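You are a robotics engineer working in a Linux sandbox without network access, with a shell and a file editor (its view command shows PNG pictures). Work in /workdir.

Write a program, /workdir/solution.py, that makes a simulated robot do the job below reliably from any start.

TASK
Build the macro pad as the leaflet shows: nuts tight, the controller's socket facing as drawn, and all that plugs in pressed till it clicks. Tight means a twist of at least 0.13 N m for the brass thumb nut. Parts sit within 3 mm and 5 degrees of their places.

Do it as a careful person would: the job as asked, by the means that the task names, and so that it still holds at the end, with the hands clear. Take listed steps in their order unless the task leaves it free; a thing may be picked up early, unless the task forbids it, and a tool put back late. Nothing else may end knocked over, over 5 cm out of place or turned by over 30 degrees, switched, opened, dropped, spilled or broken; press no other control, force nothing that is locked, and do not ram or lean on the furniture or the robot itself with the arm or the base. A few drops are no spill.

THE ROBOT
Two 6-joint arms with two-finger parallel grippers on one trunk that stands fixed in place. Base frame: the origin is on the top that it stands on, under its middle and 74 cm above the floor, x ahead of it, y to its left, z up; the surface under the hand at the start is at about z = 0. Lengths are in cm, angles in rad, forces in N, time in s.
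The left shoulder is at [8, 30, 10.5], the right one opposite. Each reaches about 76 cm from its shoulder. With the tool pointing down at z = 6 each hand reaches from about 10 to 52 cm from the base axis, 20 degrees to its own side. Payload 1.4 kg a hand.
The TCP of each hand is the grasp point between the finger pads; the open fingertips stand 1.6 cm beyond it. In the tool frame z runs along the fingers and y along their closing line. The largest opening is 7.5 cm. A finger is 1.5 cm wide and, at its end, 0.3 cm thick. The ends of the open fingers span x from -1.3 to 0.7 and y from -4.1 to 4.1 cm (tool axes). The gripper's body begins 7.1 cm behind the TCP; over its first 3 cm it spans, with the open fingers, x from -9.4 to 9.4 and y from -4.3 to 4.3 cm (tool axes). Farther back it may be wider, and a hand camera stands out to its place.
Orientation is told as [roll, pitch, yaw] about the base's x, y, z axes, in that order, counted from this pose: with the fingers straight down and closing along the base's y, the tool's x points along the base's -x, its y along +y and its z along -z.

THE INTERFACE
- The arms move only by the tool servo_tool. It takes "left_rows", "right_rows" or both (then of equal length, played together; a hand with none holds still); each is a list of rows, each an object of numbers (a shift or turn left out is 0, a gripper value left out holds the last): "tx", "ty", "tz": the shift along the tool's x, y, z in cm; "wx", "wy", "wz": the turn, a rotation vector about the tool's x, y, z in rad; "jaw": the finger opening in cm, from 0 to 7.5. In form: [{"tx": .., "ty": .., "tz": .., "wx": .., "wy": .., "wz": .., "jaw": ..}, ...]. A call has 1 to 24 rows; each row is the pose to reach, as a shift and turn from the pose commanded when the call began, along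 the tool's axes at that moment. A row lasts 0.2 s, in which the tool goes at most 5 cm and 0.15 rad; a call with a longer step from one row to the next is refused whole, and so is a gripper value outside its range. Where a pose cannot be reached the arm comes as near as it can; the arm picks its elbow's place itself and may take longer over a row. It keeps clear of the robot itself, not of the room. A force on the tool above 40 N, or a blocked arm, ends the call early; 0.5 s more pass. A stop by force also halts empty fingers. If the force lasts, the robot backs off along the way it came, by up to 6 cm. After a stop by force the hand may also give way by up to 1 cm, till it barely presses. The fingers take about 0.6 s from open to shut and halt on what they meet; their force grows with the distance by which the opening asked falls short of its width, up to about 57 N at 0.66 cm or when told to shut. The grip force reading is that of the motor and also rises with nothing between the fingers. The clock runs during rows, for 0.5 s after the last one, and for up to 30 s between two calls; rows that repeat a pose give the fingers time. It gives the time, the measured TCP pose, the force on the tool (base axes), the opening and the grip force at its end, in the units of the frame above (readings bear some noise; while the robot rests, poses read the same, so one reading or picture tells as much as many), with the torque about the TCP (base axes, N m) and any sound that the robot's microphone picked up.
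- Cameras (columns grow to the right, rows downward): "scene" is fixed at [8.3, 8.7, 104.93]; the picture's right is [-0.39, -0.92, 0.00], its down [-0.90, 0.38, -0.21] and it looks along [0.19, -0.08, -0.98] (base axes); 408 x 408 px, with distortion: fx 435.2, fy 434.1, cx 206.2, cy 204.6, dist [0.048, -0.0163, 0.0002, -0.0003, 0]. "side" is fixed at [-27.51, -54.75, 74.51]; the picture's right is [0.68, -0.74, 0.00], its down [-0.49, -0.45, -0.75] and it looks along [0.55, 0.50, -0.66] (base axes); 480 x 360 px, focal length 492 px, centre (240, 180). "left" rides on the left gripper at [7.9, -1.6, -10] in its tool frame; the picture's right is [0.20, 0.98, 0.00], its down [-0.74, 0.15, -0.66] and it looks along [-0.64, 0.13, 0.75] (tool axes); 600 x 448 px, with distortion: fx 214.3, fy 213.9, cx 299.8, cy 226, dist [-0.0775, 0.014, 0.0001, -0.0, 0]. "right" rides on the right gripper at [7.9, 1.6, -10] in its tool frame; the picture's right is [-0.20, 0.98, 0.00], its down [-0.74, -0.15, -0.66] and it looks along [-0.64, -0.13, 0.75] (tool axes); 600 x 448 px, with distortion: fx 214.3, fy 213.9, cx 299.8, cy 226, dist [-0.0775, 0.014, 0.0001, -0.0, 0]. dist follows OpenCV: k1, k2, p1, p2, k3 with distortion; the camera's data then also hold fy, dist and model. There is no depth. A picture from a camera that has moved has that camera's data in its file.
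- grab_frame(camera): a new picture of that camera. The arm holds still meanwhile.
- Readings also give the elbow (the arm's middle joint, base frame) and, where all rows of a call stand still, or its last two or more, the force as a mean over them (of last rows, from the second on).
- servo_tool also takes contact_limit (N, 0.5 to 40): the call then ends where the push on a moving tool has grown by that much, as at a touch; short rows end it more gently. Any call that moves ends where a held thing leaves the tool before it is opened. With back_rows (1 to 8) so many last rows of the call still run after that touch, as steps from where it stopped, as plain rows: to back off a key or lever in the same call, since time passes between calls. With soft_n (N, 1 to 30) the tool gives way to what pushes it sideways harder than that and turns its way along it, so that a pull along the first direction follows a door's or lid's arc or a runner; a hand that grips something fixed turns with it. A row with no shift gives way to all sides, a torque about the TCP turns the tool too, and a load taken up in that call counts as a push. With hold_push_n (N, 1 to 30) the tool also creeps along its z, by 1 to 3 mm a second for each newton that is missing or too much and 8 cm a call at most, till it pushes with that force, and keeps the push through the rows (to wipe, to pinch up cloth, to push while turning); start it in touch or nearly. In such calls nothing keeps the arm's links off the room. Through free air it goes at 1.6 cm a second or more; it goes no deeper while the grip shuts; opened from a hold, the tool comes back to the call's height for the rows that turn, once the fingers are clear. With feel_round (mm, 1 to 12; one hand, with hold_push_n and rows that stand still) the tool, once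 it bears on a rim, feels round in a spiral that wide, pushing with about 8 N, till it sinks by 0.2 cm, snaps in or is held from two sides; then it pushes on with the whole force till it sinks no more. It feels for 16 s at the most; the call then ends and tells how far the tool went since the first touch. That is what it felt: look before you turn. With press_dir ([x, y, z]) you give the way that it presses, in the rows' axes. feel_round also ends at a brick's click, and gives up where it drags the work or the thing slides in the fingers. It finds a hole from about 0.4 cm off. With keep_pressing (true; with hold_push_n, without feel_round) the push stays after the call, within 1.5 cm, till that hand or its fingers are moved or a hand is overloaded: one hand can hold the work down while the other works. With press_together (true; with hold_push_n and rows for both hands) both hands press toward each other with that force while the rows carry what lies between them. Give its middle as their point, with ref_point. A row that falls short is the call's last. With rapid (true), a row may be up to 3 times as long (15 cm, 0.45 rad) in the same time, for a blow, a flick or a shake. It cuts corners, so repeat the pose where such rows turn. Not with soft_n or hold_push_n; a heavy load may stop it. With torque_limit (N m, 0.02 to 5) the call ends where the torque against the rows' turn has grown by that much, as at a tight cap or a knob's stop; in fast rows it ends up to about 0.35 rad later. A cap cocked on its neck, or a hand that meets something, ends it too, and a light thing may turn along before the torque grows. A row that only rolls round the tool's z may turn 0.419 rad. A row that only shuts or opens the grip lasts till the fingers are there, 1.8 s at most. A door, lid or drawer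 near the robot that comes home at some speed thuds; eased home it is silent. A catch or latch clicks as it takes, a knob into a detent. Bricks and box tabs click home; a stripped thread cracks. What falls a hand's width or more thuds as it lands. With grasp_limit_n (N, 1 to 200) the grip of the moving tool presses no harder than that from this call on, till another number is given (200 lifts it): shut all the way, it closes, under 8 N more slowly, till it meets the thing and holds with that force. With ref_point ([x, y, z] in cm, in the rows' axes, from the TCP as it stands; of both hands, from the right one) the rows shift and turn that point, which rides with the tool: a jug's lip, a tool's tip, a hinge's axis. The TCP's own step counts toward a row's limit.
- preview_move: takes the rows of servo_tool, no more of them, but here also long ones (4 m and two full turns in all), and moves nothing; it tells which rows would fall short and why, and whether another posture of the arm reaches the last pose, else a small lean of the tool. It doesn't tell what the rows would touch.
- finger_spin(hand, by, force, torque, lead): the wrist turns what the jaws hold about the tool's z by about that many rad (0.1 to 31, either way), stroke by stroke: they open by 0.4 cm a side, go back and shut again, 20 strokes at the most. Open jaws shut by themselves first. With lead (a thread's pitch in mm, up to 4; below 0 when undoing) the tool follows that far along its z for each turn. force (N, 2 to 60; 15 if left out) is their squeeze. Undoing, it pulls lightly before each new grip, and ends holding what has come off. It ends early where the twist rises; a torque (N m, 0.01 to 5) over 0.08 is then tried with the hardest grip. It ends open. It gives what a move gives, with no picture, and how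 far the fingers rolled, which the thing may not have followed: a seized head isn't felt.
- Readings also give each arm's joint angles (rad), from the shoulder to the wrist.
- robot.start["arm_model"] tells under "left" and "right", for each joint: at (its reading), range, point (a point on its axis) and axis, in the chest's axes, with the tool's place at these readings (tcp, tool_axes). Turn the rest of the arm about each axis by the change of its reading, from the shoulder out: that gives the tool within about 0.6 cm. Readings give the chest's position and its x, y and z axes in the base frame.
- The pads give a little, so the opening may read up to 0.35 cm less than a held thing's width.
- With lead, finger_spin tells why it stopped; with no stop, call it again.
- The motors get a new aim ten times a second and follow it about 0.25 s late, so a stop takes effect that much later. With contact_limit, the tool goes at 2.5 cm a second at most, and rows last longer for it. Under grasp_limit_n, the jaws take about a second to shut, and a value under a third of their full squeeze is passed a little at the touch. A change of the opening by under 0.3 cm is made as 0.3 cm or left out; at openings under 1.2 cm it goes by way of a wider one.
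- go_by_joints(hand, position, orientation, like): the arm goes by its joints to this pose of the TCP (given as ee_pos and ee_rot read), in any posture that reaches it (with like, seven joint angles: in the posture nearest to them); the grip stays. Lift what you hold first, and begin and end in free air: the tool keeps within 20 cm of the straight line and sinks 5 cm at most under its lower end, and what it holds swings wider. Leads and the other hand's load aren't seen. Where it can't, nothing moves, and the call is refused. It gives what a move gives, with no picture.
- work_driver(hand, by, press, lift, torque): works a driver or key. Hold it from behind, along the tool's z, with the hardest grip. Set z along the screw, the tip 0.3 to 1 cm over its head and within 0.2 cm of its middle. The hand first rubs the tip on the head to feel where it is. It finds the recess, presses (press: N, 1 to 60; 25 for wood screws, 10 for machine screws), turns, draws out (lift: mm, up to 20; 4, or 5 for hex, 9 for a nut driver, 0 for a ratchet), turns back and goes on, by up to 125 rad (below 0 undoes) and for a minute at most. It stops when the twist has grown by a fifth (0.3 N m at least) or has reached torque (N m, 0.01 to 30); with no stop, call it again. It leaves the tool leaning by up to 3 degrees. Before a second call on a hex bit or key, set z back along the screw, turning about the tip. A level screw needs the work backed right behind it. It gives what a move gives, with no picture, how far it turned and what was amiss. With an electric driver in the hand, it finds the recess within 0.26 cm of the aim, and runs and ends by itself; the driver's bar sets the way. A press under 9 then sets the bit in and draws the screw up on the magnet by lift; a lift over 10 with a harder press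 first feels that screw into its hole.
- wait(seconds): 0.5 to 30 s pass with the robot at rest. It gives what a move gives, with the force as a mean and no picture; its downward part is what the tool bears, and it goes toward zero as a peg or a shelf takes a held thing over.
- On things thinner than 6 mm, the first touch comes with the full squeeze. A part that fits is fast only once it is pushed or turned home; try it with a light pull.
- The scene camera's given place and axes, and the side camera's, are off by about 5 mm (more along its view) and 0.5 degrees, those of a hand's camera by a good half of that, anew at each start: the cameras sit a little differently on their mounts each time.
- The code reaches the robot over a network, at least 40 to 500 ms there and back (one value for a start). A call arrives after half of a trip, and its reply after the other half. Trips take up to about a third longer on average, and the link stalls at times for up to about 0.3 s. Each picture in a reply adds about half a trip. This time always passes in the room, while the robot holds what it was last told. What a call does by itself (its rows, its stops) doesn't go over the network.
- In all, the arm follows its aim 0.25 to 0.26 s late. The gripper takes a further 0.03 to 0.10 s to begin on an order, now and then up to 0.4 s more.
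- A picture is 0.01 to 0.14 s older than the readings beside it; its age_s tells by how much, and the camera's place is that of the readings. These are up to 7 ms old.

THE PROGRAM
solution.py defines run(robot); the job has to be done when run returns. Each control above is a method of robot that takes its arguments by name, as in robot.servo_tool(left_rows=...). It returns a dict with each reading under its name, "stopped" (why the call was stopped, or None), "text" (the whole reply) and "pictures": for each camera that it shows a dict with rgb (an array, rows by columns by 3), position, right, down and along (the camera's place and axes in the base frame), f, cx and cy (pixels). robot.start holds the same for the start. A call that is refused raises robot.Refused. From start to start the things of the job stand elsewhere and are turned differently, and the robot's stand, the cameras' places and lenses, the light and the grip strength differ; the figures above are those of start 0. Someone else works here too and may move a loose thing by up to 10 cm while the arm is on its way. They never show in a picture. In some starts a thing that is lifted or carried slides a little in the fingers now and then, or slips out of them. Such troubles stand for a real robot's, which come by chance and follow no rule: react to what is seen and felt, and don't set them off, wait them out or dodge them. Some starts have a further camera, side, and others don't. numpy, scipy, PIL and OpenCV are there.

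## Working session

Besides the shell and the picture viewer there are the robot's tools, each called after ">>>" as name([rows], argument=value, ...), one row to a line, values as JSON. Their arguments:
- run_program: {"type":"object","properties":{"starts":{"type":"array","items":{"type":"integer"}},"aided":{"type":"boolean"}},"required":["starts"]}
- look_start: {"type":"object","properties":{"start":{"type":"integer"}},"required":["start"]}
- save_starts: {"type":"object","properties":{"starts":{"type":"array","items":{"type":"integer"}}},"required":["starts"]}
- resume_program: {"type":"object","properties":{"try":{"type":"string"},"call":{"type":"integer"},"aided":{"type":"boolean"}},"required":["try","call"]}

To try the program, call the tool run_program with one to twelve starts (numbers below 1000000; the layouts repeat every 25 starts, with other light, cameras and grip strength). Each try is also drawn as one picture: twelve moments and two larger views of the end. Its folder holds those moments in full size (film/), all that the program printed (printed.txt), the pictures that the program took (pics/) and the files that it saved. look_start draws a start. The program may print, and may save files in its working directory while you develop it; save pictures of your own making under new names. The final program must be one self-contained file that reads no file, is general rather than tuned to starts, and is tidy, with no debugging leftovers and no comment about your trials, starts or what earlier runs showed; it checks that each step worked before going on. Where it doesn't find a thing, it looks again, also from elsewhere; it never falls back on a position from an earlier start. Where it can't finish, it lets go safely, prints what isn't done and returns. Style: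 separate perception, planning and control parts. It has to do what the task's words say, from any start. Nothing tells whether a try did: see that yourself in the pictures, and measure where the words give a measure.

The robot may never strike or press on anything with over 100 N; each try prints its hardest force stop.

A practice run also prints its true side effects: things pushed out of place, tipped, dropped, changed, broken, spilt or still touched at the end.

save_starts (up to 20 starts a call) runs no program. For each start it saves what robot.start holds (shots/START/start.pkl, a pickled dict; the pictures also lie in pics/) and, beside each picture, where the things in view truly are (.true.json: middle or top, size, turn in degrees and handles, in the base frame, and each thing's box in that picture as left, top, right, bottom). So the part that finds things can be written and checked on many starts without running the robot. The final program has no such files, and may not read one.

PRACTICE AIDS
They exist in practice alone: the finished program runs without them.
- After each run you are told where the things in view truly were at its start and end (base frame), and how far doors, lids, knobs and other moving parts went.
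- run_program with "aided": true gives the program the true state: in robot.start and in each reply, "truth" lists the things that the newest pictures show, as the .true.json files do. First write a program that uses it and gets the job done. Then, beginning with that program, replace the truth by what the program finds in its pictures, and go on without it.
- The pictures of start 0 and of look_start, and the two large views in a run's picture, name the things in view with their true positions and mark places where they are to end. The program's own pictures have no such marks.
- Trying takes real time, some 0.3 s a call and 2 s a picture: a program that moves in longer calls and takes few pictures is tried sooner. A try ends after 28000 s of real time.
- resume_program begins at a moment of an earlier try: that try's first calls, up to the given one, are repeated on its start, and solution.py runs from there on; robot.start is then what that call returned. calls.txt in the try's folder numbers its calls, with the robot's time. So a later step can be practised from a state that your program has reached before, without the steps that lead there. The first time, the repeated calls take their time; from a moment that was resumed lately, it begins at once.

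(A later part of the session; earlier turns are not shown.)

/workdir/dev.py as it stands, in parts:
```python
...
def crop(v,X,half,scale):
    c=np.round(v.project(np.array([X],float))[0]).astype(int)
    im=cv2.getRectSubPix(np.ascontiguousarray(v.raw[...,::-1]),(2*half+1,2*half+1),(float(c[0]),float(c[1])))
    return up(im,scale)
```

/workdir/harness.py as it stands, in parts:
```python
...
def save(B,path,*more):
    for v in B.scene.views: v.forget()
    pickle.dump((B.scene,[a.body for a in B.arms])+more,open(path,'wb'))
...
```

>>> run_program(starts=[129,136,137,138,139,140,141,142,143,144,145,146])

```text
start 129: the program ran to its end; ended at 1074 s after 778 calls; force stops 0; side effects: none; picture: runs/073_start129/film.png
truly, at the start (base frame, cm): macro pad base middle [24.2, -38.0, 1.6], turned -90.0 degrees; cork sheet middle [38.3, -38.7, 1.3], turned -87.0 degrees; green circuit board middle [26.6, -66.8, 2.3], turned -19.0 degrees; white spacer middle [39.6, -61.5, 1.3], turned -90.0 degrees; macro pad switch plate middle [23.9, -14.7, 1.4], turned -87.0 degrees; orange top frame middle [37.2, -15.1, 1.4], turned -80.0 degrees; brass thumb nut middle [31.6, -41.9, 0.7], turned -157.0 degrees; brass thumb nut middle [44.9, -15.4, 0.7], turned -163.0 degrees; blue controller board middle [33.2, -54.4, 0.6], turned -173.0 degrees; small display middle [45.6, -55.7, 0.5], turned 35.0 degrees; red key switch middle [17.0, -40.1, 0.8], turned -153.0 degrees; yellow key switch middle [12.0, -56.3, 0.8], turned 144.0 degrees; green key switch middle [13.6, -48.8, 0.8], turned -49.0 degrees; blue key switch middle [31.0, -30.1, 0.8], turned 64.0 degrees; red keycap middle [10.5, -20.4, 0.6], turned 30.0 degrees; green keycap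 middle [15.9, -5.5, 0.6], turned -137.0 degrees
truly, at the end (base frame, cm): macro pad base middle [24.0, -38.0, 1.6], turned -90.0 degrees; cork sheet middle [24.0, -37.9, 1.0], turned 90.0 degrees; green circuit board middle [24.0, -38.0, 2.1], turned -90.0 degrees; white spacer middle [24.0, -38.0, 1.4], turned -90.0 degrees; macro pad switch plate middle [24.0, -38.0, 1.6], turned -91.0 degrees; orange top frame middle [24.0, -38.0, 1.9], turned 90.0 degrees; brass thumb nut middle [23.9, -46.8, 2.7], turned -73.0 degrees; brass thumb nut middle [24.0, -29.2, 2.7], turned 131.0 degrees; blue controller board middle [24.0, -32.2, 1.8], turned -90.0 degrees; small display middle [24.0, -32.2, 2.6], turned 90.0 degrees; red key switch middle [24.0, -34.8, 2.0], turned -90.0 degrees; yellow key switch middle [24.0, -36.7, 2.0], turned 180.0 degrees; green key switch middle [24.0, -38.6, 2.0], turned 180.0 degrees; blue key switch middle [24.0, -40.5, 2.0], turned -91.0 degrees; red keycap middle [24.0, -34.8, 3.0], turned 179.0 degrees; yellow keycap middle [24.0, -36.7, 3.0], turned -91.0 degrees
The macro pad is built.

start 136: the program ran to its end; ended at 1603 s after 889 calls; force stops 0; side effects: none; picture: runs/073_start136/film.png
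truly, at the start (base frame, cm): macro pad base middle [15.4, -62.0, 1.6], turned -69.0 degrees; cork sheet middle [41.0, -37.0, 1.3], turned -90.0 degrees; green circuit board middle [39.6, -58.9, 2.5], turned 86.0 degrees; white spacer middle [39.6, -61.5, 1.3], turned -90.0 degrees; macro pad switch plate middle [24.0, -14.8, 1.4], turned -90.0 degrees; orange top frame middle [40.8, -15.5, 1.4], turned -90.0 degrees; brass thumb nut middle [13.8, -39.5, 0.7], turned 137.0 degrees; brass thumb nut middle [48.6, -10.8, 0.7], turned -38.0 degrees; blue controller board middle [35.1, -18.4, 0.6], turned 167.0 degrees; small display middle [25.0, -42.9, 0.5], turned 53.0 degrees; red key switch middle [21.5, -38.7, 0.8], turned -129.0 degrees; yellow key switch middle [32.4, -58.5, 0.8], turned -52.0 degrees; green key switch middle [18.7, -42.9, 0.8], turned 140.0 degrees; blue key switch middle [25.3, -37.0, 0.8], turned -120.0 degrees; red keycap middle [33.0, -19.3, 0.6], turned 2.0 degrees; yellow keycap middle [35.1, -34.2, 0.6], turned -86.0 degrees
truly, at the end (base frame, cm): macro pad base middle [12.3, -58.1, 1.6], turned -53.0 degrees; cork sheet middle [12.3, -58.1, 1.0], turned 127.0 degrees; green circuit board middle [12.3, -58.1, 2.1], turned 127.0 degrees; white spacer middle [12.4, -58.1, 1.4], turned -53.0 degrees; macro pad switch plate middle [12.3, -58.1, 1.6], turned 127.0 degrees; orange top frame middle [12.3, -58.1, 1.9], turned 127.0 degrees; brass thumb nut middle [17.6, -65.1, 2.7], turned -130.0 degrees; brass thumb nut middle [7.0, -51.1, 2.7], turned 160.0 degrees; blue controller board middle [15.8, -62.8, 1.8], turned 127.0 degrees; small display middle [15.8, -62.8, 2.6], turned -54.0 degrees; red key switch middle [14.3, -60.7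, 2.0], turned 126.0 degrees; yellow key switch middle [13.1, -59.2, 2.0], turned -53.0 degrees; green key switch middle [12.0, -57.7, 2.0], turned 36.0 degrees; blue key switch middle [10.8, -56.2, 2.0], turned 127.0 degrees; red keycap middle [14.3, -60.7, 3.0], turned 37.0 degrees; yellow keycap middle [13.1, -59.2, 3.0], turned 127.0 degrees
Trouble: something beside the nut is in the fingers' way.
Trouble: something beside the yellow keycap is in the fingers' way.
Trouble: something beside the yellow keycap is in the fingers' way.
Trouble: something beside the yellow keycap is in the fingers' way.
Trouble: something beside the yellow keycap is in the fingers' way.
The macro pad is built.

start 137: the program ran to its end; ended at 1372 s after 906 calls; force stops 0; side effects: none; picture: runs/073_start137/film.png
truly, at the start (base frame, cm): macro pad base middle [23.3, -21.1, 1.6], turned -94.0 degrees; cork sheet middle [37.9, -17.9, 1.3], turned -94.0 degrees; green circuit board middle [20.6, -40.8, 1.1], turned -15.0 degrees; white spacer middle [39.6, -41.5, 1.3], turned -90.0 degrees; macro pad switch plate middle [25.9, 5.5, 1.4], turned -93.0 degrees; orange top frame middle [39.0, 4.8, 1.4], turned -94.0 degrees; brass thumb nut middle [33.3, -52.8, 0.7], turned -49.0 degrees; brass thumb nut middle [53.6, 3.1, 0.7], turned -166.0 degrees; blue controller board middle [31.1, -14.9, 0.6], turned -28.0 degrees; small display middle [10.3, 2.8, 0.5], turned -77.0 degrees; red key switch middle [6.6, -16.7, 0.8], turned 135.0 degrees; yellow key switch middle [22.6, -49.5, 0.8], turned -178.0 degrees; green key switch middle [46.6, -0.2, 0.8], turned -54.0 degrees; blue key switch middle [29.2, -50.3, 0.8], turned 29.0 degrees; red keycap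 middle [31.2, -23.3, 0.6], turned 169.0 degrees; yellow keycap middle [49.8, 4.0, 0.6], turned -80.0 degrees
truly, at the end (base frame, cm): macro pad base middle [23.3, -21.1, 1.6], turned -94.0 degrees; cork sheet middle [23.2, -21.1, 1.0], turned -94.0 degrees; green circuit board middle [23.2, -21.1, 2.1], turned -94.0 degrees; white spacer middle [23.3, -21.1, 1.4], turned -94.0 degrees; macro pad switch plate middle [23.3, -21.1, 1.6], turned -94.0 degrees; orange top frame middle [23.3, -21.1, 1.9], turned -94.0 degrees; brass thumb nut middle [22.7, -29.9, 2.7], turned -26.0 degrees; brass thumb nut middle [23.9, -12.3, 2.7], turned 127.0 degrees; blue controller board middle [23.7, -15.3, 1.8], turned -94.0 degrees; small display middle [23.6, -15.3, 2.6], turned -94.0 degrees; red key switch middle [23.5, -17.9, 2.0], turned 177.0 degrees; yellow key switch middle [23.3, -19.8, 2.0], turned -94.0 degrees; red keycap middle [23.5, -17.9, 3.0], turned -93.0 degrees; yellow keycap middle [23.3, -19.8, 3.0], turned -94.0 degrees; green keycap middle [23.2, -21.7, 3.0], turned -94.0 degrees; blue keycap middle [23.1, -23.6, 3.0], turned 86.0 degrees
Trouble: the circuit board has slipped.
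Trouble: the circuit board has slipped.
The macro pad is built.

start 138: the program ran to its end; ended at 1545 s after 995 calls; force stops 0; side effects: none; picture: runs/073_start138/film.png
truly, at the start (base frame, cm): macro pad base middle [9.5, -15.4, 1.6], turned 12.0 degrees; cork sheet middle [39.6, -18.0, 1.7], turned -90.0 degrees; green circuit board middle [33.4, -31.0, 1.8], turned 72.0 degrees; white spacer middle [39.6, -41.5, 1.3], turned -90.0 degrees; macro pad switch plate middle [25.5, 5.4, 1.4], turned -96.0 degrees; orange top frame middle [39.6, 5.5, 1.4], turned -90.0 degrees; brass thumb nut middle [23.3, -16.5, 0.7], turned -17.0 degrees; brass thumb nut middle [50.9, 15.3, 0.7], turned 42.0 degrees; blue controller board middle [8.7, 1.7, 0.6], turned -150.0 degrees; small display middle [18.7, -44.4, 0.5], turned 124.0 degrees; red key switch middle [24.4, -10.3, 0.8], turned 97.0 degrees; yellow key switch middle [28.3, -14.7, 0.8], turned 61.0 degrees; green key switch middle [23.5, -21.1, 0.8], turned 94.0 degrees; blue key switch middle [20.3, -48.4, 0.8], turned -95.0 degrees; red keycap middle [38.8, 6.2, 0.6], turned 96.0 degrees; yellow keycap middle [15.1, -0.8, 0.6], turned 76.0 degrees
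truly, at the end (base frame, cm): macro pad base middle [15.6, -13.8, 1.6], turned 100.0 degrees; cork sheet middle [15.5, -13.8, 1.0], turned -80.0 degrees; green circuit board middle [15.6, -13.8, 2.1], turned -80.0 degrees; white spacer middle [15.6, -13.8, 1.4], turned -80.0 degrees; macro pad switch plate middle [15.6, -13.7, 1.6], turned -80.0 degrees; orange top frame middle [15.5, -13.8, 1.9], turned -80.0 degrees; brass thumb nut middle [17.1, -22.4, 2.7], turned 11.0 degrees; brass thumb nut middle [14.0, -5.1, 2.7], turned -26.0 degrees; blue controller board middle [14.6, -8.1, 1.8], turned -80.0 degrees; small display middle [14.6, -8.1, 2.6], turned -80.0 degrees; red key switch middle [15.0, -10.5, 2.0], turned -170.0 degrees; yellow key switch middle [15.3, -12.4, 2.0], turned 100.0 degrees; green key switch middle [15.6, -14.3, 2.0], turned 101.0 degrees; blue key switch middle [16.0, -16.1, 2.0], turned 11.0 degrees; red keycap middle [15.0, -10.5, 3.0], turned 9.0 degrees; yellow keycap middle [15.3, -12.4, 3.0], turned 100.0 degrees
Trouble: something beside the blue switch is in the fingers' way.
The macro pad is built.

start 139: the program ran to its end; ended at 1222 s after 891 calls; force stops 0; side effects: none; picture: runs/073_start139/film.png
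truly, at the start (base frame, cm): macro pad base middle [22.1, -1.9, 1.6], turned 9.0 degrees; cork sheet middle [39.6, -8.0, 1.3], turned -90.0 degrees; green circuit board middle [26.4, -34.2, 2.3], turned 116.0 degrees; white spacer middle [40.3, -32.4, 1.3], turned -89.0 degrees; macro pad switch plate middle [24.2, 15.5, 1.4], turned -90.0 degrees; orange top frame middle [39.6, 15.5, 1.4], turned -90.0 degrees; brass thumb nut middle [52.4, -38.1, 0.7], turned -120.0 degrees; brass thumb nut middle [54.2, 18.1, 0.7], turned 153.0 degrees; blue controller board middle [45.8, -1.1, 0.6], turned -168.0 degrees; small display middle [42.4, -20.0, 0.5], turned 114.0 degrees; red key switch middle [24.9, -17.7, 0.8], turned 141.0 degrees; yellow key switch middle [13.8, -13.4, 0.8], turned 120.0 degrees; green key switch middle [46.0, -33.6, 0.8], turned 142.0 degrees; blue key switch middle [19.8, -22.5, 0.8], turned -61.0 degrees; red keycap middle [33.1, -13.4, 0.6], turned 12.0 degrees; yellow keycap middle [41.3, 8.7, 0.6], turned 104.0 degrees
truly, at the end (base frame, cm): macro pad base middle [22.1, -1.7, 1.6], turned 8.0 degrees; cork sheet middle [22.0, -1.7, 1.0], turned -172.0 degrees; green circuit board middle [22.0, -1.7, 2.1], turned 8.0 degrees; white spacer middle [22.0, -1.7, 1.4], turned -172.0 degrees; macro pad switch plate middle [22.0, -1.8, 1.6], turned 8.0 degrees; orange top frame middle [22.0, -1.7, 1.9], turned -172.0 degrees; brass thumb nut middle [13.3, -3.0, 2.7], turned -134.0 degrees; brass thumb nut middle [30.8, -0.4, 2.7], turned -77.0 degrees; blue controller board middle [16.3, -2.5, 1.8], turned 9.0 degrees; small display middle [16.3, -2.5, 2.6], turned 8.0 degrees; red key switch middle [18.8, -2.2, 2.0], turned 9.0 degrees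; yellow key switch middle [20.7, -2.0, 2.0], turned 98.0 degrees; green key switch middle [22.6, -1.7, 2.0], turned 98.0 degrees; blue key switch middle [24.5, -1.4, 2.0], turned -171.0 degrees; red keycap middle [18.8, -2.2, 3.0], turned -81.0 degrees; yellow keycap middle [20.7, -2.0, 3.0], turned -171.0 degrees
Trouble: the hand does not get to the controller.
The macro pad is built.

start 140: the program ran to its end; ended at 1187 s after 824 calls; force stops 0; side effects: none; picture: runs/073_start140/film.png
truly, at the start (base frame, cm): macro pad base middle [15.8, -17.2, 1.6], turned -91.0 degrees; cork sheet middle [40.1, -27.4, 1.3], turned -89.0 degrees; green circuit board middle [26.5, -50.8, 2.3], turned -74.0 degrees; white spacer middle [37.2, -51.4, 0.8], turned -88.0 degrees; macro pad switch plate middle [24.2, -4.5, 1.4], turned -90.0 degrees; orange top frame middle [41.1, -4.6, 1.4], turned -90.0 degrees; brass thumb nut middle [25.4, -33.2, 0.7], turned -28.0 degrees; brass thumb nut middle [29.7, -8.2, 0.7], turned 71.0 degrees; blue controller board middle [19.4, -50.3, 0.6], turned -44.0 degrees; small display middle [6.8, -9.4, 0.5], turned -93.0 degrees; red key switch middle [46.3, -26.9, 0.8], turned 70.0 degrees; yellow key switch middle [13.0, -42.1, 0.8], turned -87.0 degrees; green key switch middle [26.9, -37.7, 0.8], turned 174.0 degrees; blue key switch middle [20.6, -36.5, 0.8], turned 123.0 degrees; red keycap middle [33.5, -28.6, 0.6], turned -42.0 degrees; yellow keycap middle [23.8, -22.5, 0.6], turned -173.0 degrees
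truly, at the end (base frame, cm): macro pad base middle [29.7, -20.8, 1.6], turned -108.0 degrees; cork sheet middle [29.8, -20.8, 1.0], turned -108.0 degrees; green circuit board middle [29.8, -20.9, 2.1], turned -108.0 degrees; white spacer middle [29.8, -20.9, 1.4], turned 72.0 degrees; macro pad switch plate middle [29.7, -20.9, 1.6], turned -108.0 degrees; orange top frame middle [29.7, -20.8, 1.9], turned -108.0 degrees; brass thumb nut middle [32.5, -12.5, 2.7], turned 171.0 degrees; brass thumb nut middle [27.0, -29.2, 2.7], turned -177.0 degrees; blue controller board middle [31.6, -15.4, 1.8], turned -108.0 degrees; small display middle [31.6, -15.4, 2.6], turned -108.0 degrees; red key switch middle [30.7, -17.8, 2.0], turned -108.0 degrees; yellow key switch middle [30.2, -19.6, 2.0], turned 72.0 degrees; green key switch middle [29.6, -21.4, 2.0], turned -108.0 degrees; blue key switch middle [29.0, -23.2, 2.0], turned 162.0 degrees; red keycap middle [30.7, -17.8, 3.0], turned -18.0 degrees; yellow keycap middle [30.2, -19.6, 3.0], turned 162.0 degrees
Trouble: the base has slipped.
The macro pad is built.

start 141: the program ran to its end; ended at 1057 s after 712 calls; force stops 0; side effects: none; picture: runs/073_start141/film.png
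truly, at the start (base frame, cm): macro pad base middle [25.3, -46.3, 1.6], turned -77.0 degrees; cork sheet middle [39.9, -43.4, 1.3], turned -88.0 degrees; green circuit board middle [27.9, -65.9, 2.2], turned 32.0 degrees; white spacer middle [39.6, -66.5, 1.3], turned -90.0 degrees; macro pad switch plate middle [23.5, -18.8, 1.4], turned -93.0 degrees; orange top frame middle [39.5, -19.0, 1.4], turned -90.0 degrees; brass thumb nut middle [46.6, -74.4, 0.7], turned -123.0 degrees; brass thumb nut middle [13.4, -32.0, 0.7], turned -125.0 degrees; blue controller board middle [32.8, -23.4, 0.6], turned 52.0 degrees; small display middle [50.1, -69.1, 0.5], turned -96.0 degrees; red key switch middle [14.1, -63.7, 0.8], turned 30.0 degrees; yellow key switch middle [13.9, -76.9, 0.8], turned 58.0 degrees; green key switch middle [33.6, -28.6, 0.8], turned 74.0 degrees; blue key switch middle [19.7, -32.8, 0.8], turned 59.0 degrees; red keycap middle [47.3, -31.7, 0.6], turned 42.0 degrees; yellow keycap middle [43.9, -21.0, 0.6], turned -5.0 degrees
truly, at the end (base frame, cm): macro pad base middle [25.2, -46.2, 1.6], turned -77.0 degrees; cork sheet middle [25.2, -46.3, 1.0], turned -77.0 degrees; green circuit board middle [25.1, -46.3, 2.1], turned 103.0 degrees; white spacer middle [25.2, -46.3, 1.4], turned -78.0 degrees; macro pad switch plate middle [25.2, -46.2, 1.6], turned 103.0 degrees; orange top frame middle [25.1, -46.2, 1.9], turned 102.0 degrees; brass thumb nut middle [27.1, -54.8, 2.7], turned 38.0 degrees; brass thumb nut middle [23.2, -37.6, 2.7], turned 23.0 degrees; blue controller board middle [26.3, -51.9, 1.8], turned 103.0 degrees; small display middle [26.4, -51.9, 2.6], turned 102.0 degrees; red key switch middle [25.9, -49.4, 2.0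], turned -75.0 degrees; yellow key switch middle [25.5, -47.5, 2.0], turned 103.0 degrees; green key switch middle [25.0, -45.6, 2.0], turned 12.0 degrees; blue key switch middle [24.6, -43.8, 2.0], turned -76.0 degrees; red keycap middle [40.0, -32.0, 0.6], turned 42.0 degrees; yellow keycap middle [43.9, -21.0, 0.6], turned -5.0 degrees
Trouble: something beside the red keycap is in the fingers' way.
Trouble: something beside the red keycap is in the fingers' way.
Trouble: there is no way to move the red keycap.
Trouble: there is no way to move the red keycap.
Trouble: there is no way to move the red keycap.
Trouble: there is no way to move the red keycap.
Trouble: there is no way to move the red keycap.
Could not plug in the red keycap: there is no way to move the red keycap.
Not done: plug in the red keycap; plug in the yellow keycap; plug in the green keycap; plug in the blue keycap; plug in the knob

start 142: the program ran to its end; ended at 1433 s after 948 calls; force stops 0; side effects: none; picture: runs/073_start142/film.png
truly, at the start (base frame, cm): macro pad base middle [26.7, -38.2, 1.6], turned -98.0 degrees; cork sheet middle [41.7, -38.6, 1.3], turned -88.0 degrees; green circuit board middle [40.3, -58.8, 2.6], turned -100.0 degrees; white spacer middle [42.4, -62.1, 0.8], turned -88.0 degrees; macro pad switch plate middle [24.2, -14.5, 1.4], turned -90.0 degrees; orange top frame middle [39.6, -14.5, 1.4], turned -90.0 degrees; brass thumb nut middle [35.7, -64.7, 0.7], turned -18.0 degrees; brass thumb nut middle [34.0, -6.7, 0.7], turned 168.0 degrees; blue controller board middle [50.6, -7.8, 0.6], turned -105.0 degrees; small display middle [17.2, -60.6, 0.5], turned 106.0 degrees; red key switch middle [34.7, -35.2, 0.8],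 turned -96.0 degrees; yellow key switch middle [19.2, -32.0, 0.8], turned 175.0 degrees; green key switch middle [9.3, -70.6, 0.8], turned 130.0 degrees; blue key switch middle [7.9, -45.5, 0.8], turned -63.0 degrees; red keycap middle [31.9, -18.2, 0.6], turned 152.0 degrees; yellow keycap middle [17.7, -19.9, 0.6], turned -179.0 degrees
truly, at the end (base frame, cm): macro pad base middle [26.6, -38.2, 1.6], turned -98.0 degrees; cork sheet middle [26.6, -38.2, 1.0], turned -98.0 degrees; green circuit board middle [26.6, -38.2, 2.1], turned 82.0 degrees; white spacer middle [26.6, -38.1, 1.4], turned -98.0 degrees; macro pad switch plate middle [26.6, -38.1, 1.6], turned 82.0 degrees; orange top frame middle [26.6, -38.1, 1.9], turned -98.0 degrees; brass thumb nut middle [27.8, -29.4, 2.7], turned -35.0 degrees; brass thumb nut middle [25.4, -46.9, 2.7], turned -170.0 degrees; blue controller board middle [25.8, -44.0, 1.8], turned 82.0 degrees; small display middle [25.9, -44.0, 2.6], turned -97.0 degrees; red key switch middle [26.1, -41.4, 2.0], turned -8.0 degrees; yellow key switch middle [26.4, -39.5, 2.0], turned 172.0 degrees; green key switch middle [26.6, -37.6, 2.0], turned -8.0 degrees; blue key switch middle [26.9, -35.7, 2.0], turned -8.0 degrees; red keycap middle [26.1, -41.4, 3.0], turned -98.0 degrees; yellow keycap middle [26.4, -39.5, 3.0], turned -98.0 degrees
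Trouble: something beside the nut is in the fingers' way.
Trouble: the fingers have missed the green keycap.
The macro pad is built.

start 143: the program ran to its end; ended at 1243 s after 856 calls; force stops 0; side effects: none; picture: runs/073_start143/film.png
truly, at the start (base frame, cm): macro pad base middle [26.9, -10.6, 1.6], turned 90.0 degrees; cork sheet middle [39.6, -8.0, 1.3], turned -90.0 degrees; green circuit board middle [39.9, -29.2, 2.5], turned -70.0 degrees; white spacer middle [40.6, -32.1, 1.3], turned -99.0 degrees; macro pad switch plate middle [24.2, 15.5, 1.4], turned -90.0 degrees; orange top frame middle [42.4, 15.9, 0.8], turned -94.0 degrees; brass thumb nut middle [25.6, -29.0, 0.7], turned 43.0 degrees; brass thumb nut middle [21.1, -1.5, 0.7], turned 4.0 degrees; blue controller board middle [33.7, -3.1, 0.6], turned 174.0 degrees; small display middle [17.7, -1.6, 0.5], turned 177.0 degrees; red key switch middle [32.4, 1.5, 0.8], turned 101.0 degrees; yellow key switch middle [15.0, -41.9, 0.8], turned 48.0 degrees; green key switch middle [23.5, -43.7, 0.8], turned -134.0 degrees; blue key switch middle [18.1, -27.2, 0.8], turned 45.0 degrees; red keycap middle [15.2, -16.0, 0.6], turned 21.0 degrees; yellow keycap middle [29.3, 23.1, 0.6], turned -89.0 degrees
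truly, at the end (base frame, cm): macro pad base middle [26.7, -10.5, 1.6], turned 90.0 degrees; cork sheet middle [26.8, -10.5, 1.0], turned -90.0 degrees; green circuit board middle [26.7, -10.5, 2.1], turned -90.0 degrees; white spacer middle [26.7, -10.5, 1.3], turned -90.0 degrees; macro pad switch plate middle [26.7, -10.5, 1.6], turned -90.0 degrees; orange top frame middle [26.7, -10.5, 1.9], turned -90.0 degrees; brass thumb nut middle [26.7, -1.7, 2.7], turned -121.0 degrees; brass thumb nut middle [26.7, -19.3, 2.7], turned 120.0 degrees; blue controller board middle [26.8, -4.7, 1.8], turned -89.0 degrees; small display middle [26.7, -4.7, 2.6], turned 90.0 degrees; red key switch middle [26.7, -7.3, 2.0], turned -180.0 degrees; green key switch middle [26.7, -11.1, 2.0], turned -90.0 degrees; blue key switch middle [26.7, -13.0, 2.0], turned -179.0 degrees; red keycap middle [26.7, -7.3, 3.0], turned 90.0 degrees; yellow keycap middle [26.7, -9.2, 3.0], turned 180.0 degrees; green keycap middle [26.7, -11.1, 3.0], turned 0.0 degrees
The macro pad is built.

start 144: the program ran to its end; ended at 1142 s after 822 calls; force stops 0; side effects: none; picture: runs/073_start144/film.png
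truly, at the start (base frame, cm): macro pad base middle [24.2, -18.0, 1.6], turned -90.0 degrees; cork sheet middle [39.6, -18.0, 1.3], turned -90.0 degrees; green circuit board middle [19.5, -41.9, 1.9], turned 61.0 degrees; white spacer middle [42.2, -41.1, 0.8], turned -91.0 degrees; macro pad switch plate middle [25.3, 5.1, 1.4], turned -86.0 degrees; orange top frame middle [39.6, 5.5, 1.4], turned -90.0 degrees; brass thumb nut middle [31.3, -38.7, 0.7], turned 38.0 degrees; brass thumb nut middle [34.1, -15.5, 0.7], turned 23.0 degrees; blue controller board middle [12.8, -18.2, 0.6], turned 4.0 degrees; small display middle [32.4, -20.3, 0.5], turned 2.0 degrees; red key switch middle [18.7, -14.8, 0.8], turned -71.0 degrees; yellow key switch middle [30.9, -25.2, 0.8], turned 94.0 degrees; green key switch middle [12.5, -7.7, 0.8], turned -149.0 degrees; blue key switch middle [36.0, -30.7, 0.8], turned -146.0 degrees; red keycap middle [33.9, -6.9, 0.6], turned -62.0 degrees; yellow keycap middle [44.7, 11.5, 0.6], turned 159.0 degrees
truly, at the end (base frame, cm): macro pad base middle [24.1, -18.0, 1.6], turned -89.0 degrees; cork sheet middle [24.0, -18.0, 1.0], turned -89.0 degrees; green circuit board middle [24.0, -18.0, 2.1], turned -89.0 degrees; white spacer middle [24.1, -18.0, 1.4], turned -89.0 degrees; macro pad switch plate middle [24.1, -18.0, 1.6], turned -89.0 degrees; orange top frame middle [24.1, -18.0, 1.9], turned -89.0 degrees; brass thumb nut middle [23.9, -9.2, 2.7], turned -143.0 degrees; brass thumb nut middle [24.2, -26.8, 2.7], turned 159.0 degrees; blue controller board middle [24.0, -12.2, 1.8], turned -89.0 degrees; small display middle [23.9, -12.2, 2.6], turned 91.0 degrees; red key switch middle [24.1, -14.8, 2.0], turned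 1.0 degrees; yellow key switch middle [24.1, -16.7, 2.0], turned -179.0 degrees; green key switch middle [24.1, -18.6, 2.0], turned -89.0 degrees; blue key switch middle [24.2, -20.5, 2.0], turned 91.0 degrees; red keycap middle [24.1, -14.8, 3.0], turned 1.0 degrees; yellow keycap middle [24.1, -16.7, 3.0], turned 91.0 degrees
Trouble: the fingers have missed the yellow keycap.
The macro pad is built.

start 145: the program ran to its end; ended at 1121 s after 746 calls; force stops 0; side effects: none; picture: runs/073_start145/film.png
truly, at the start (base frame, cm): macro pad base middle [24.1, -41.6, 1.6], turned -94.0 degrees; cork sheet middle [39.0, -43.3, 1.3], turned -91.0 degrees; green circuit board middle [24.9, -74.1, 1.8], turned -176.0 degrees; white spacer middle [39.6, -66.5, 1.3], turned -90.0 degrees; macro pad switch plate middle [23.4, -19.6, 1.4], turned -83.0 degrees; orange top frame middle [43.1, -18.9, 0.8], turned -90.0 degrees; brass thumb nut middle [12.2, -56.3, 0.7], turned 109.0 degrees; brass thumb nut middle [32.1, -22.0, 0.7], turned 145.0 degrees; blue controller board middle [31.4, -45.7, 0.6], turned -81.0 degrees; small display middle [15.8, -45.6, 0.5], turned -35.0 degrees; red key switch middle [30.9, -33.4, 0.8], turned -162.0 degrees; yellow key switch middle [29.1, -57.6, 0.8], turned 49.0 degrees; green key switch middle [44.9, -43.0, 0.8], turned 65.0 degrees; blue key switch middle [16.0, -53.5, 0.8], turned -5.0 degrees; red keycap middle [6.5, -45.2, 0.6], turned -94.0 degrees; yellow keycap middle [15.7, -23.7, 0.6], turned 57.0 degrees
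truly, at the end (base frame, cm): macro pad base middle [24.0, -41.7, 1.6], turned -95.0 degrees; cork sheet middle [24.0, -41.7, 1.0], turned 85.0 degrees; green circuit board middle [24.0, -41.7, 2.1], turned -95.0 degrees; white spacer middle [24.0, -41.7, 1.3], turned -95.0 degrees; macro pad switch plate middle [24.0, -41.6, 1.6], turned -95.0 degrees; orange top frame middle [24.0, -41.7, 1.9], turned 85.0 degrees; brass thumb nut middle [24.8, -32.9, 2.7], turned -64.0 degrees; brass thumb nut middle [23.3, -50.4, 2.7], turned -125.0 degrees; blue controller board middle [24.5, -35.9, 1.8], turned -95.0 degrees; small display middle [24.5, -35.9, 2.6], turned -95.0 degrees; red key switch middle [24.3, -38.4, 2.0], turned 85.0 degrees; yellow key switch middle [24.1, -40.3, 2.0], turned -5.0 degrees; green key switch middle [24.0, -42.2, 2.0], turned 85.0 degrees; blue key switch middle [23.8, -44.1, 2.0], turned -95.0 degrees; red keycap middle [24.3, -38.4, 3.0], turned 176.0 degrees; yellow keycap middle [24.1, -40.3, 3.0], turned -5.0 degrees
Trouble: the fingers have missed the circuit board.
Trouble: the fingers have missed the circuit board.
Trouble: the circuit board has slipped.
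The macro pad is built.

start 146: the program ran to its end; ended at 1245 s after 831 calls; force stops 0; side effects: none; picture: runs/073_start146/film.png
truly, at the start (base frame, cm): macro pad base middle [25.5, -19.4, 1.6], turned -87.0 degrees; cork sheet middle [39.6, -18.0, 1.3], turned -90.0 degrees; green circuit board middle [21.1, -43.8, 1.9], turned 165.0 degrees; white spacer middle [39.6, -41.5, 1.3], turned -90.0 degrees; macro pad switch plate middle [25.4, 4.6, 1.4], turned -89.0 degrees; orange top frame middle [39.6, 5.5, 1.4], turned -90.0 degrees; brass thumb nut middle [34.1, -23.3, 0.7], turned -158.0 degrees; brass thumb nut middle [33.1, 3.8, 0.7], turned -16.0 degrees; blue controller board middle [32.6, -13.4, 0.6], turned -61.0 degrees; small display middle [14.9, 2.3, 0.5], turned -166.0 degrees; red key switch middle [15.5, -35.1, 0.8], turned 61.0 degrees; yellow key switch middle [15.3, -26.3, 0.8], turned -47.0 degrees; green key switch middle [21.2, -39.0, 0.8], turned -122.0 degrees; blue key switch middle [28.2, -34.7, 0.8], turned 118.0 degrees; red keycap middle [11.0, -17.0, 0.6], turned -77.0 degrees; yellow keycap middle [53.8, 9.7, 0.6], turned -60.0 degrees
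truly, at the end (base frame, cm): macro pad base middle [25.3, -19.4, 1.6], turned -88.0 degrees; cork sheet middle [25.2, -19.4, 1.0], turned 92.0 degrees; green circuit board middle [25.2, -19.4, 2.1], turned -88.0 degrees; white spacer middle [25.3, -19.4, 1.3], turned -88.0 degrees; macro pad switch plate middle [25.2, -19.4, 1.6], turned -88.0 degrees; orange top frame middle [25.3, -19.4, 1.9], turned -88.0 degrees; brass thumb nut middle [25.6, -28.2, 2.7], turned -106.0 degrees; brass thumb nut middle [24.9, -10.6, 2.7], turned 135.0 degrees; blue controller board middle [25.0, -13.6, 1.8], turned -88.0 degrees; small display middle [25.0, -13.6, 2.6], turned -90.0 degrees; red key switch middle [25.1, -16.2, 2.0], turned -178.0 degrees; green key switch middle [25.3, -20.0, 2.0], turned 92.0 degrees; red keycap middle [25.1, -16.2, 3.0], turned 2.0 degrees; yellow keycap middle [25.2, -18.1, 3.0], turned -88.0 degrees; green keycap middle [25.3, -20.0, 3.0], turned 92.0 degrees; blue keycap middle [25.3, -21.9, 3.0], turned 92.0 degrees
Trouble: the fingers have missed the yellow switch.
Trouble: the spacer has slipped.
The macro pad is built.
```

```bash
cd /workdir; cmp solution.py solution_E.py && echo same; ls runs/073_start141/pics | grep png | tail -45 | tr '\n' ' '; tail -120 runs/073_start141/calls.txt | awk '{printf "%s:%s:%s ", $1,$2,substr($4,1,4)}'; echo; python3 -c "
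from PIL import Image; import glob,os
ds=sorted(glob.glob('runs/073_*'))
ims=[Image.open(sorted(glob.glob(d+'/film/*'))[-1]).crop((120,0,520,400)) for d in ds]; w,h=ims[0].size
im=Image.new('RGB',(w*4,h*3))
for i,m in enumerate(ims): im.paste(m,((i%4)*w,(i//4)*h))
im.save('v/a.png')
fs=sorted(glob.glob('runs/073_start141/pics/*.png'))[-24:]
im=Image.new('RGB',(400*5,300*5))
from PIL import ImageDraw
for i,f in enumerate(fs):
    m=Image.open(f).resize((400,299)); ImageDraw.Draw(m).text((5,5),os.path.basename(f),fill='yellow'); im.paste(m,((i%5)*400,(i//5)*300))
im.save('v/b.png')
"
```

```text
same
450_right.png 470_right.png 472_right.png 476_right.png 486_right.png 499_right.png 506_right.png 508_right.png 510_right.png 512_right.png 514_right.png 527_right.png 534_right.png 537_right.png 549_right.png 551_right.png 557_right.png 566_right.png 577_right.png 579_right.png 584_right.png 601_right.png 605_right.png 615_right.png 627_right.png 634_right.png 637_right.png 652_right.png 654_right.png 659_right.png 668_right.png 676_right.png 678_right.png 682_right.png 692_right.png 706_right.png 708_right.png 712_right.png 720_right.png 732_right.png 734_right.png 743_right.png 746_right.png 758_right.png 765_right.png 593:914.0:serv 594:914.9:serv 595:915.7:serv 596:916.5:serv 597:917.3:serv 598:918.7:serv 599:920.1:serv 600:921.8:serv 601:921.9:grab 602:925.7:serv 603:925.8:grab 604:926.9:serv 605:928.1:serv 606:929.5:serv 607:929.6:grab 608:931.8:serv 609:933.8:serv 610:935.2:serv 611:936.6:serv 612:937.4:serv 613:938.5:serv 614:939.7:serv 615:942.5:serv 616:942.6:grab 617:942.9:prev 618:943.7:serv 619:944.5:serv 620:945.6:serv 621:947.9:serv 622:948.7:serv 623:950.3:serv 624:950.4:grab 625:953.6:serv 626:953.7:grab 627:954.8:serv 628:956.0:serv 629:957.4:serv 630:957.5:grab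 631:959.8:serv 632:961.8:serv 633:963.2:serv 634:964.6:serv 635:965.4:serv 636:966.2:serv 637:967.4:serv 638:967.7:prev 639:972.4:serv 640:972.5:grab 641:972.9:prev 642:973.7:serv 643:974.5:serv 644:975.7:serv 645:976.6:serv 646:978.0:serv 647:979.3:serv 648:980.3:serv 649:981.1:serv 650:982.5:serv 651:983.8:serv 652:985.4:serv 653:985.5:grab 654:990.6:serv 655:990.7:grab 656:991.8:serv 657:992.9:serv 658:994.4:serv 659:994.4:grab 660:996.7:serv 661:998.5:serv 662:999.9:serv 663:1000.7:serv 664:1001.7:serv 665:1002.9:serv 666:1005.7:serv 667:1005.8:grab 668:1006.2:prev 669:1007.2:serv 670:1008.2:serv 671:1009.1:serv 672:1009.9:serv 673:1010.7:serv 674:1011.7:serv 675:1012.5:serv 676:1013.8:serv 677:1014.6:serv 678:1016.1:serv 679:1016.1:grab 680:1020.0:serv 681:1020.1:grab 682:1021.2:prev 683:1022.1:serv 684:1022.9:serv 685:1023.7:serv 686:1024.5:serv 687:1025.3:serv 688:1026.5:serv 689:1027.7:serv 690:1027.8:grab 691:1031.1:serv 692:1031.2:grab 693:1032.1:prev 694:1032.9:serv 695:1033.7:serv 696:1034.5:serv 697:1035.5:serv 698:1036.3:serv 699:1037.1:serv 700:1037.9:serv 701:1039.8:serv 702:1041.1:serv 703:1042.7:serv 704:1042.8:grab 705:1045.3:serv 706:1046.3:serv 707:1047.3:serv 708:1048.7:serv 709:1050.1:serv 710:1051.5:serv 711:1051.6:grab 712:1057.0:serv 
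```

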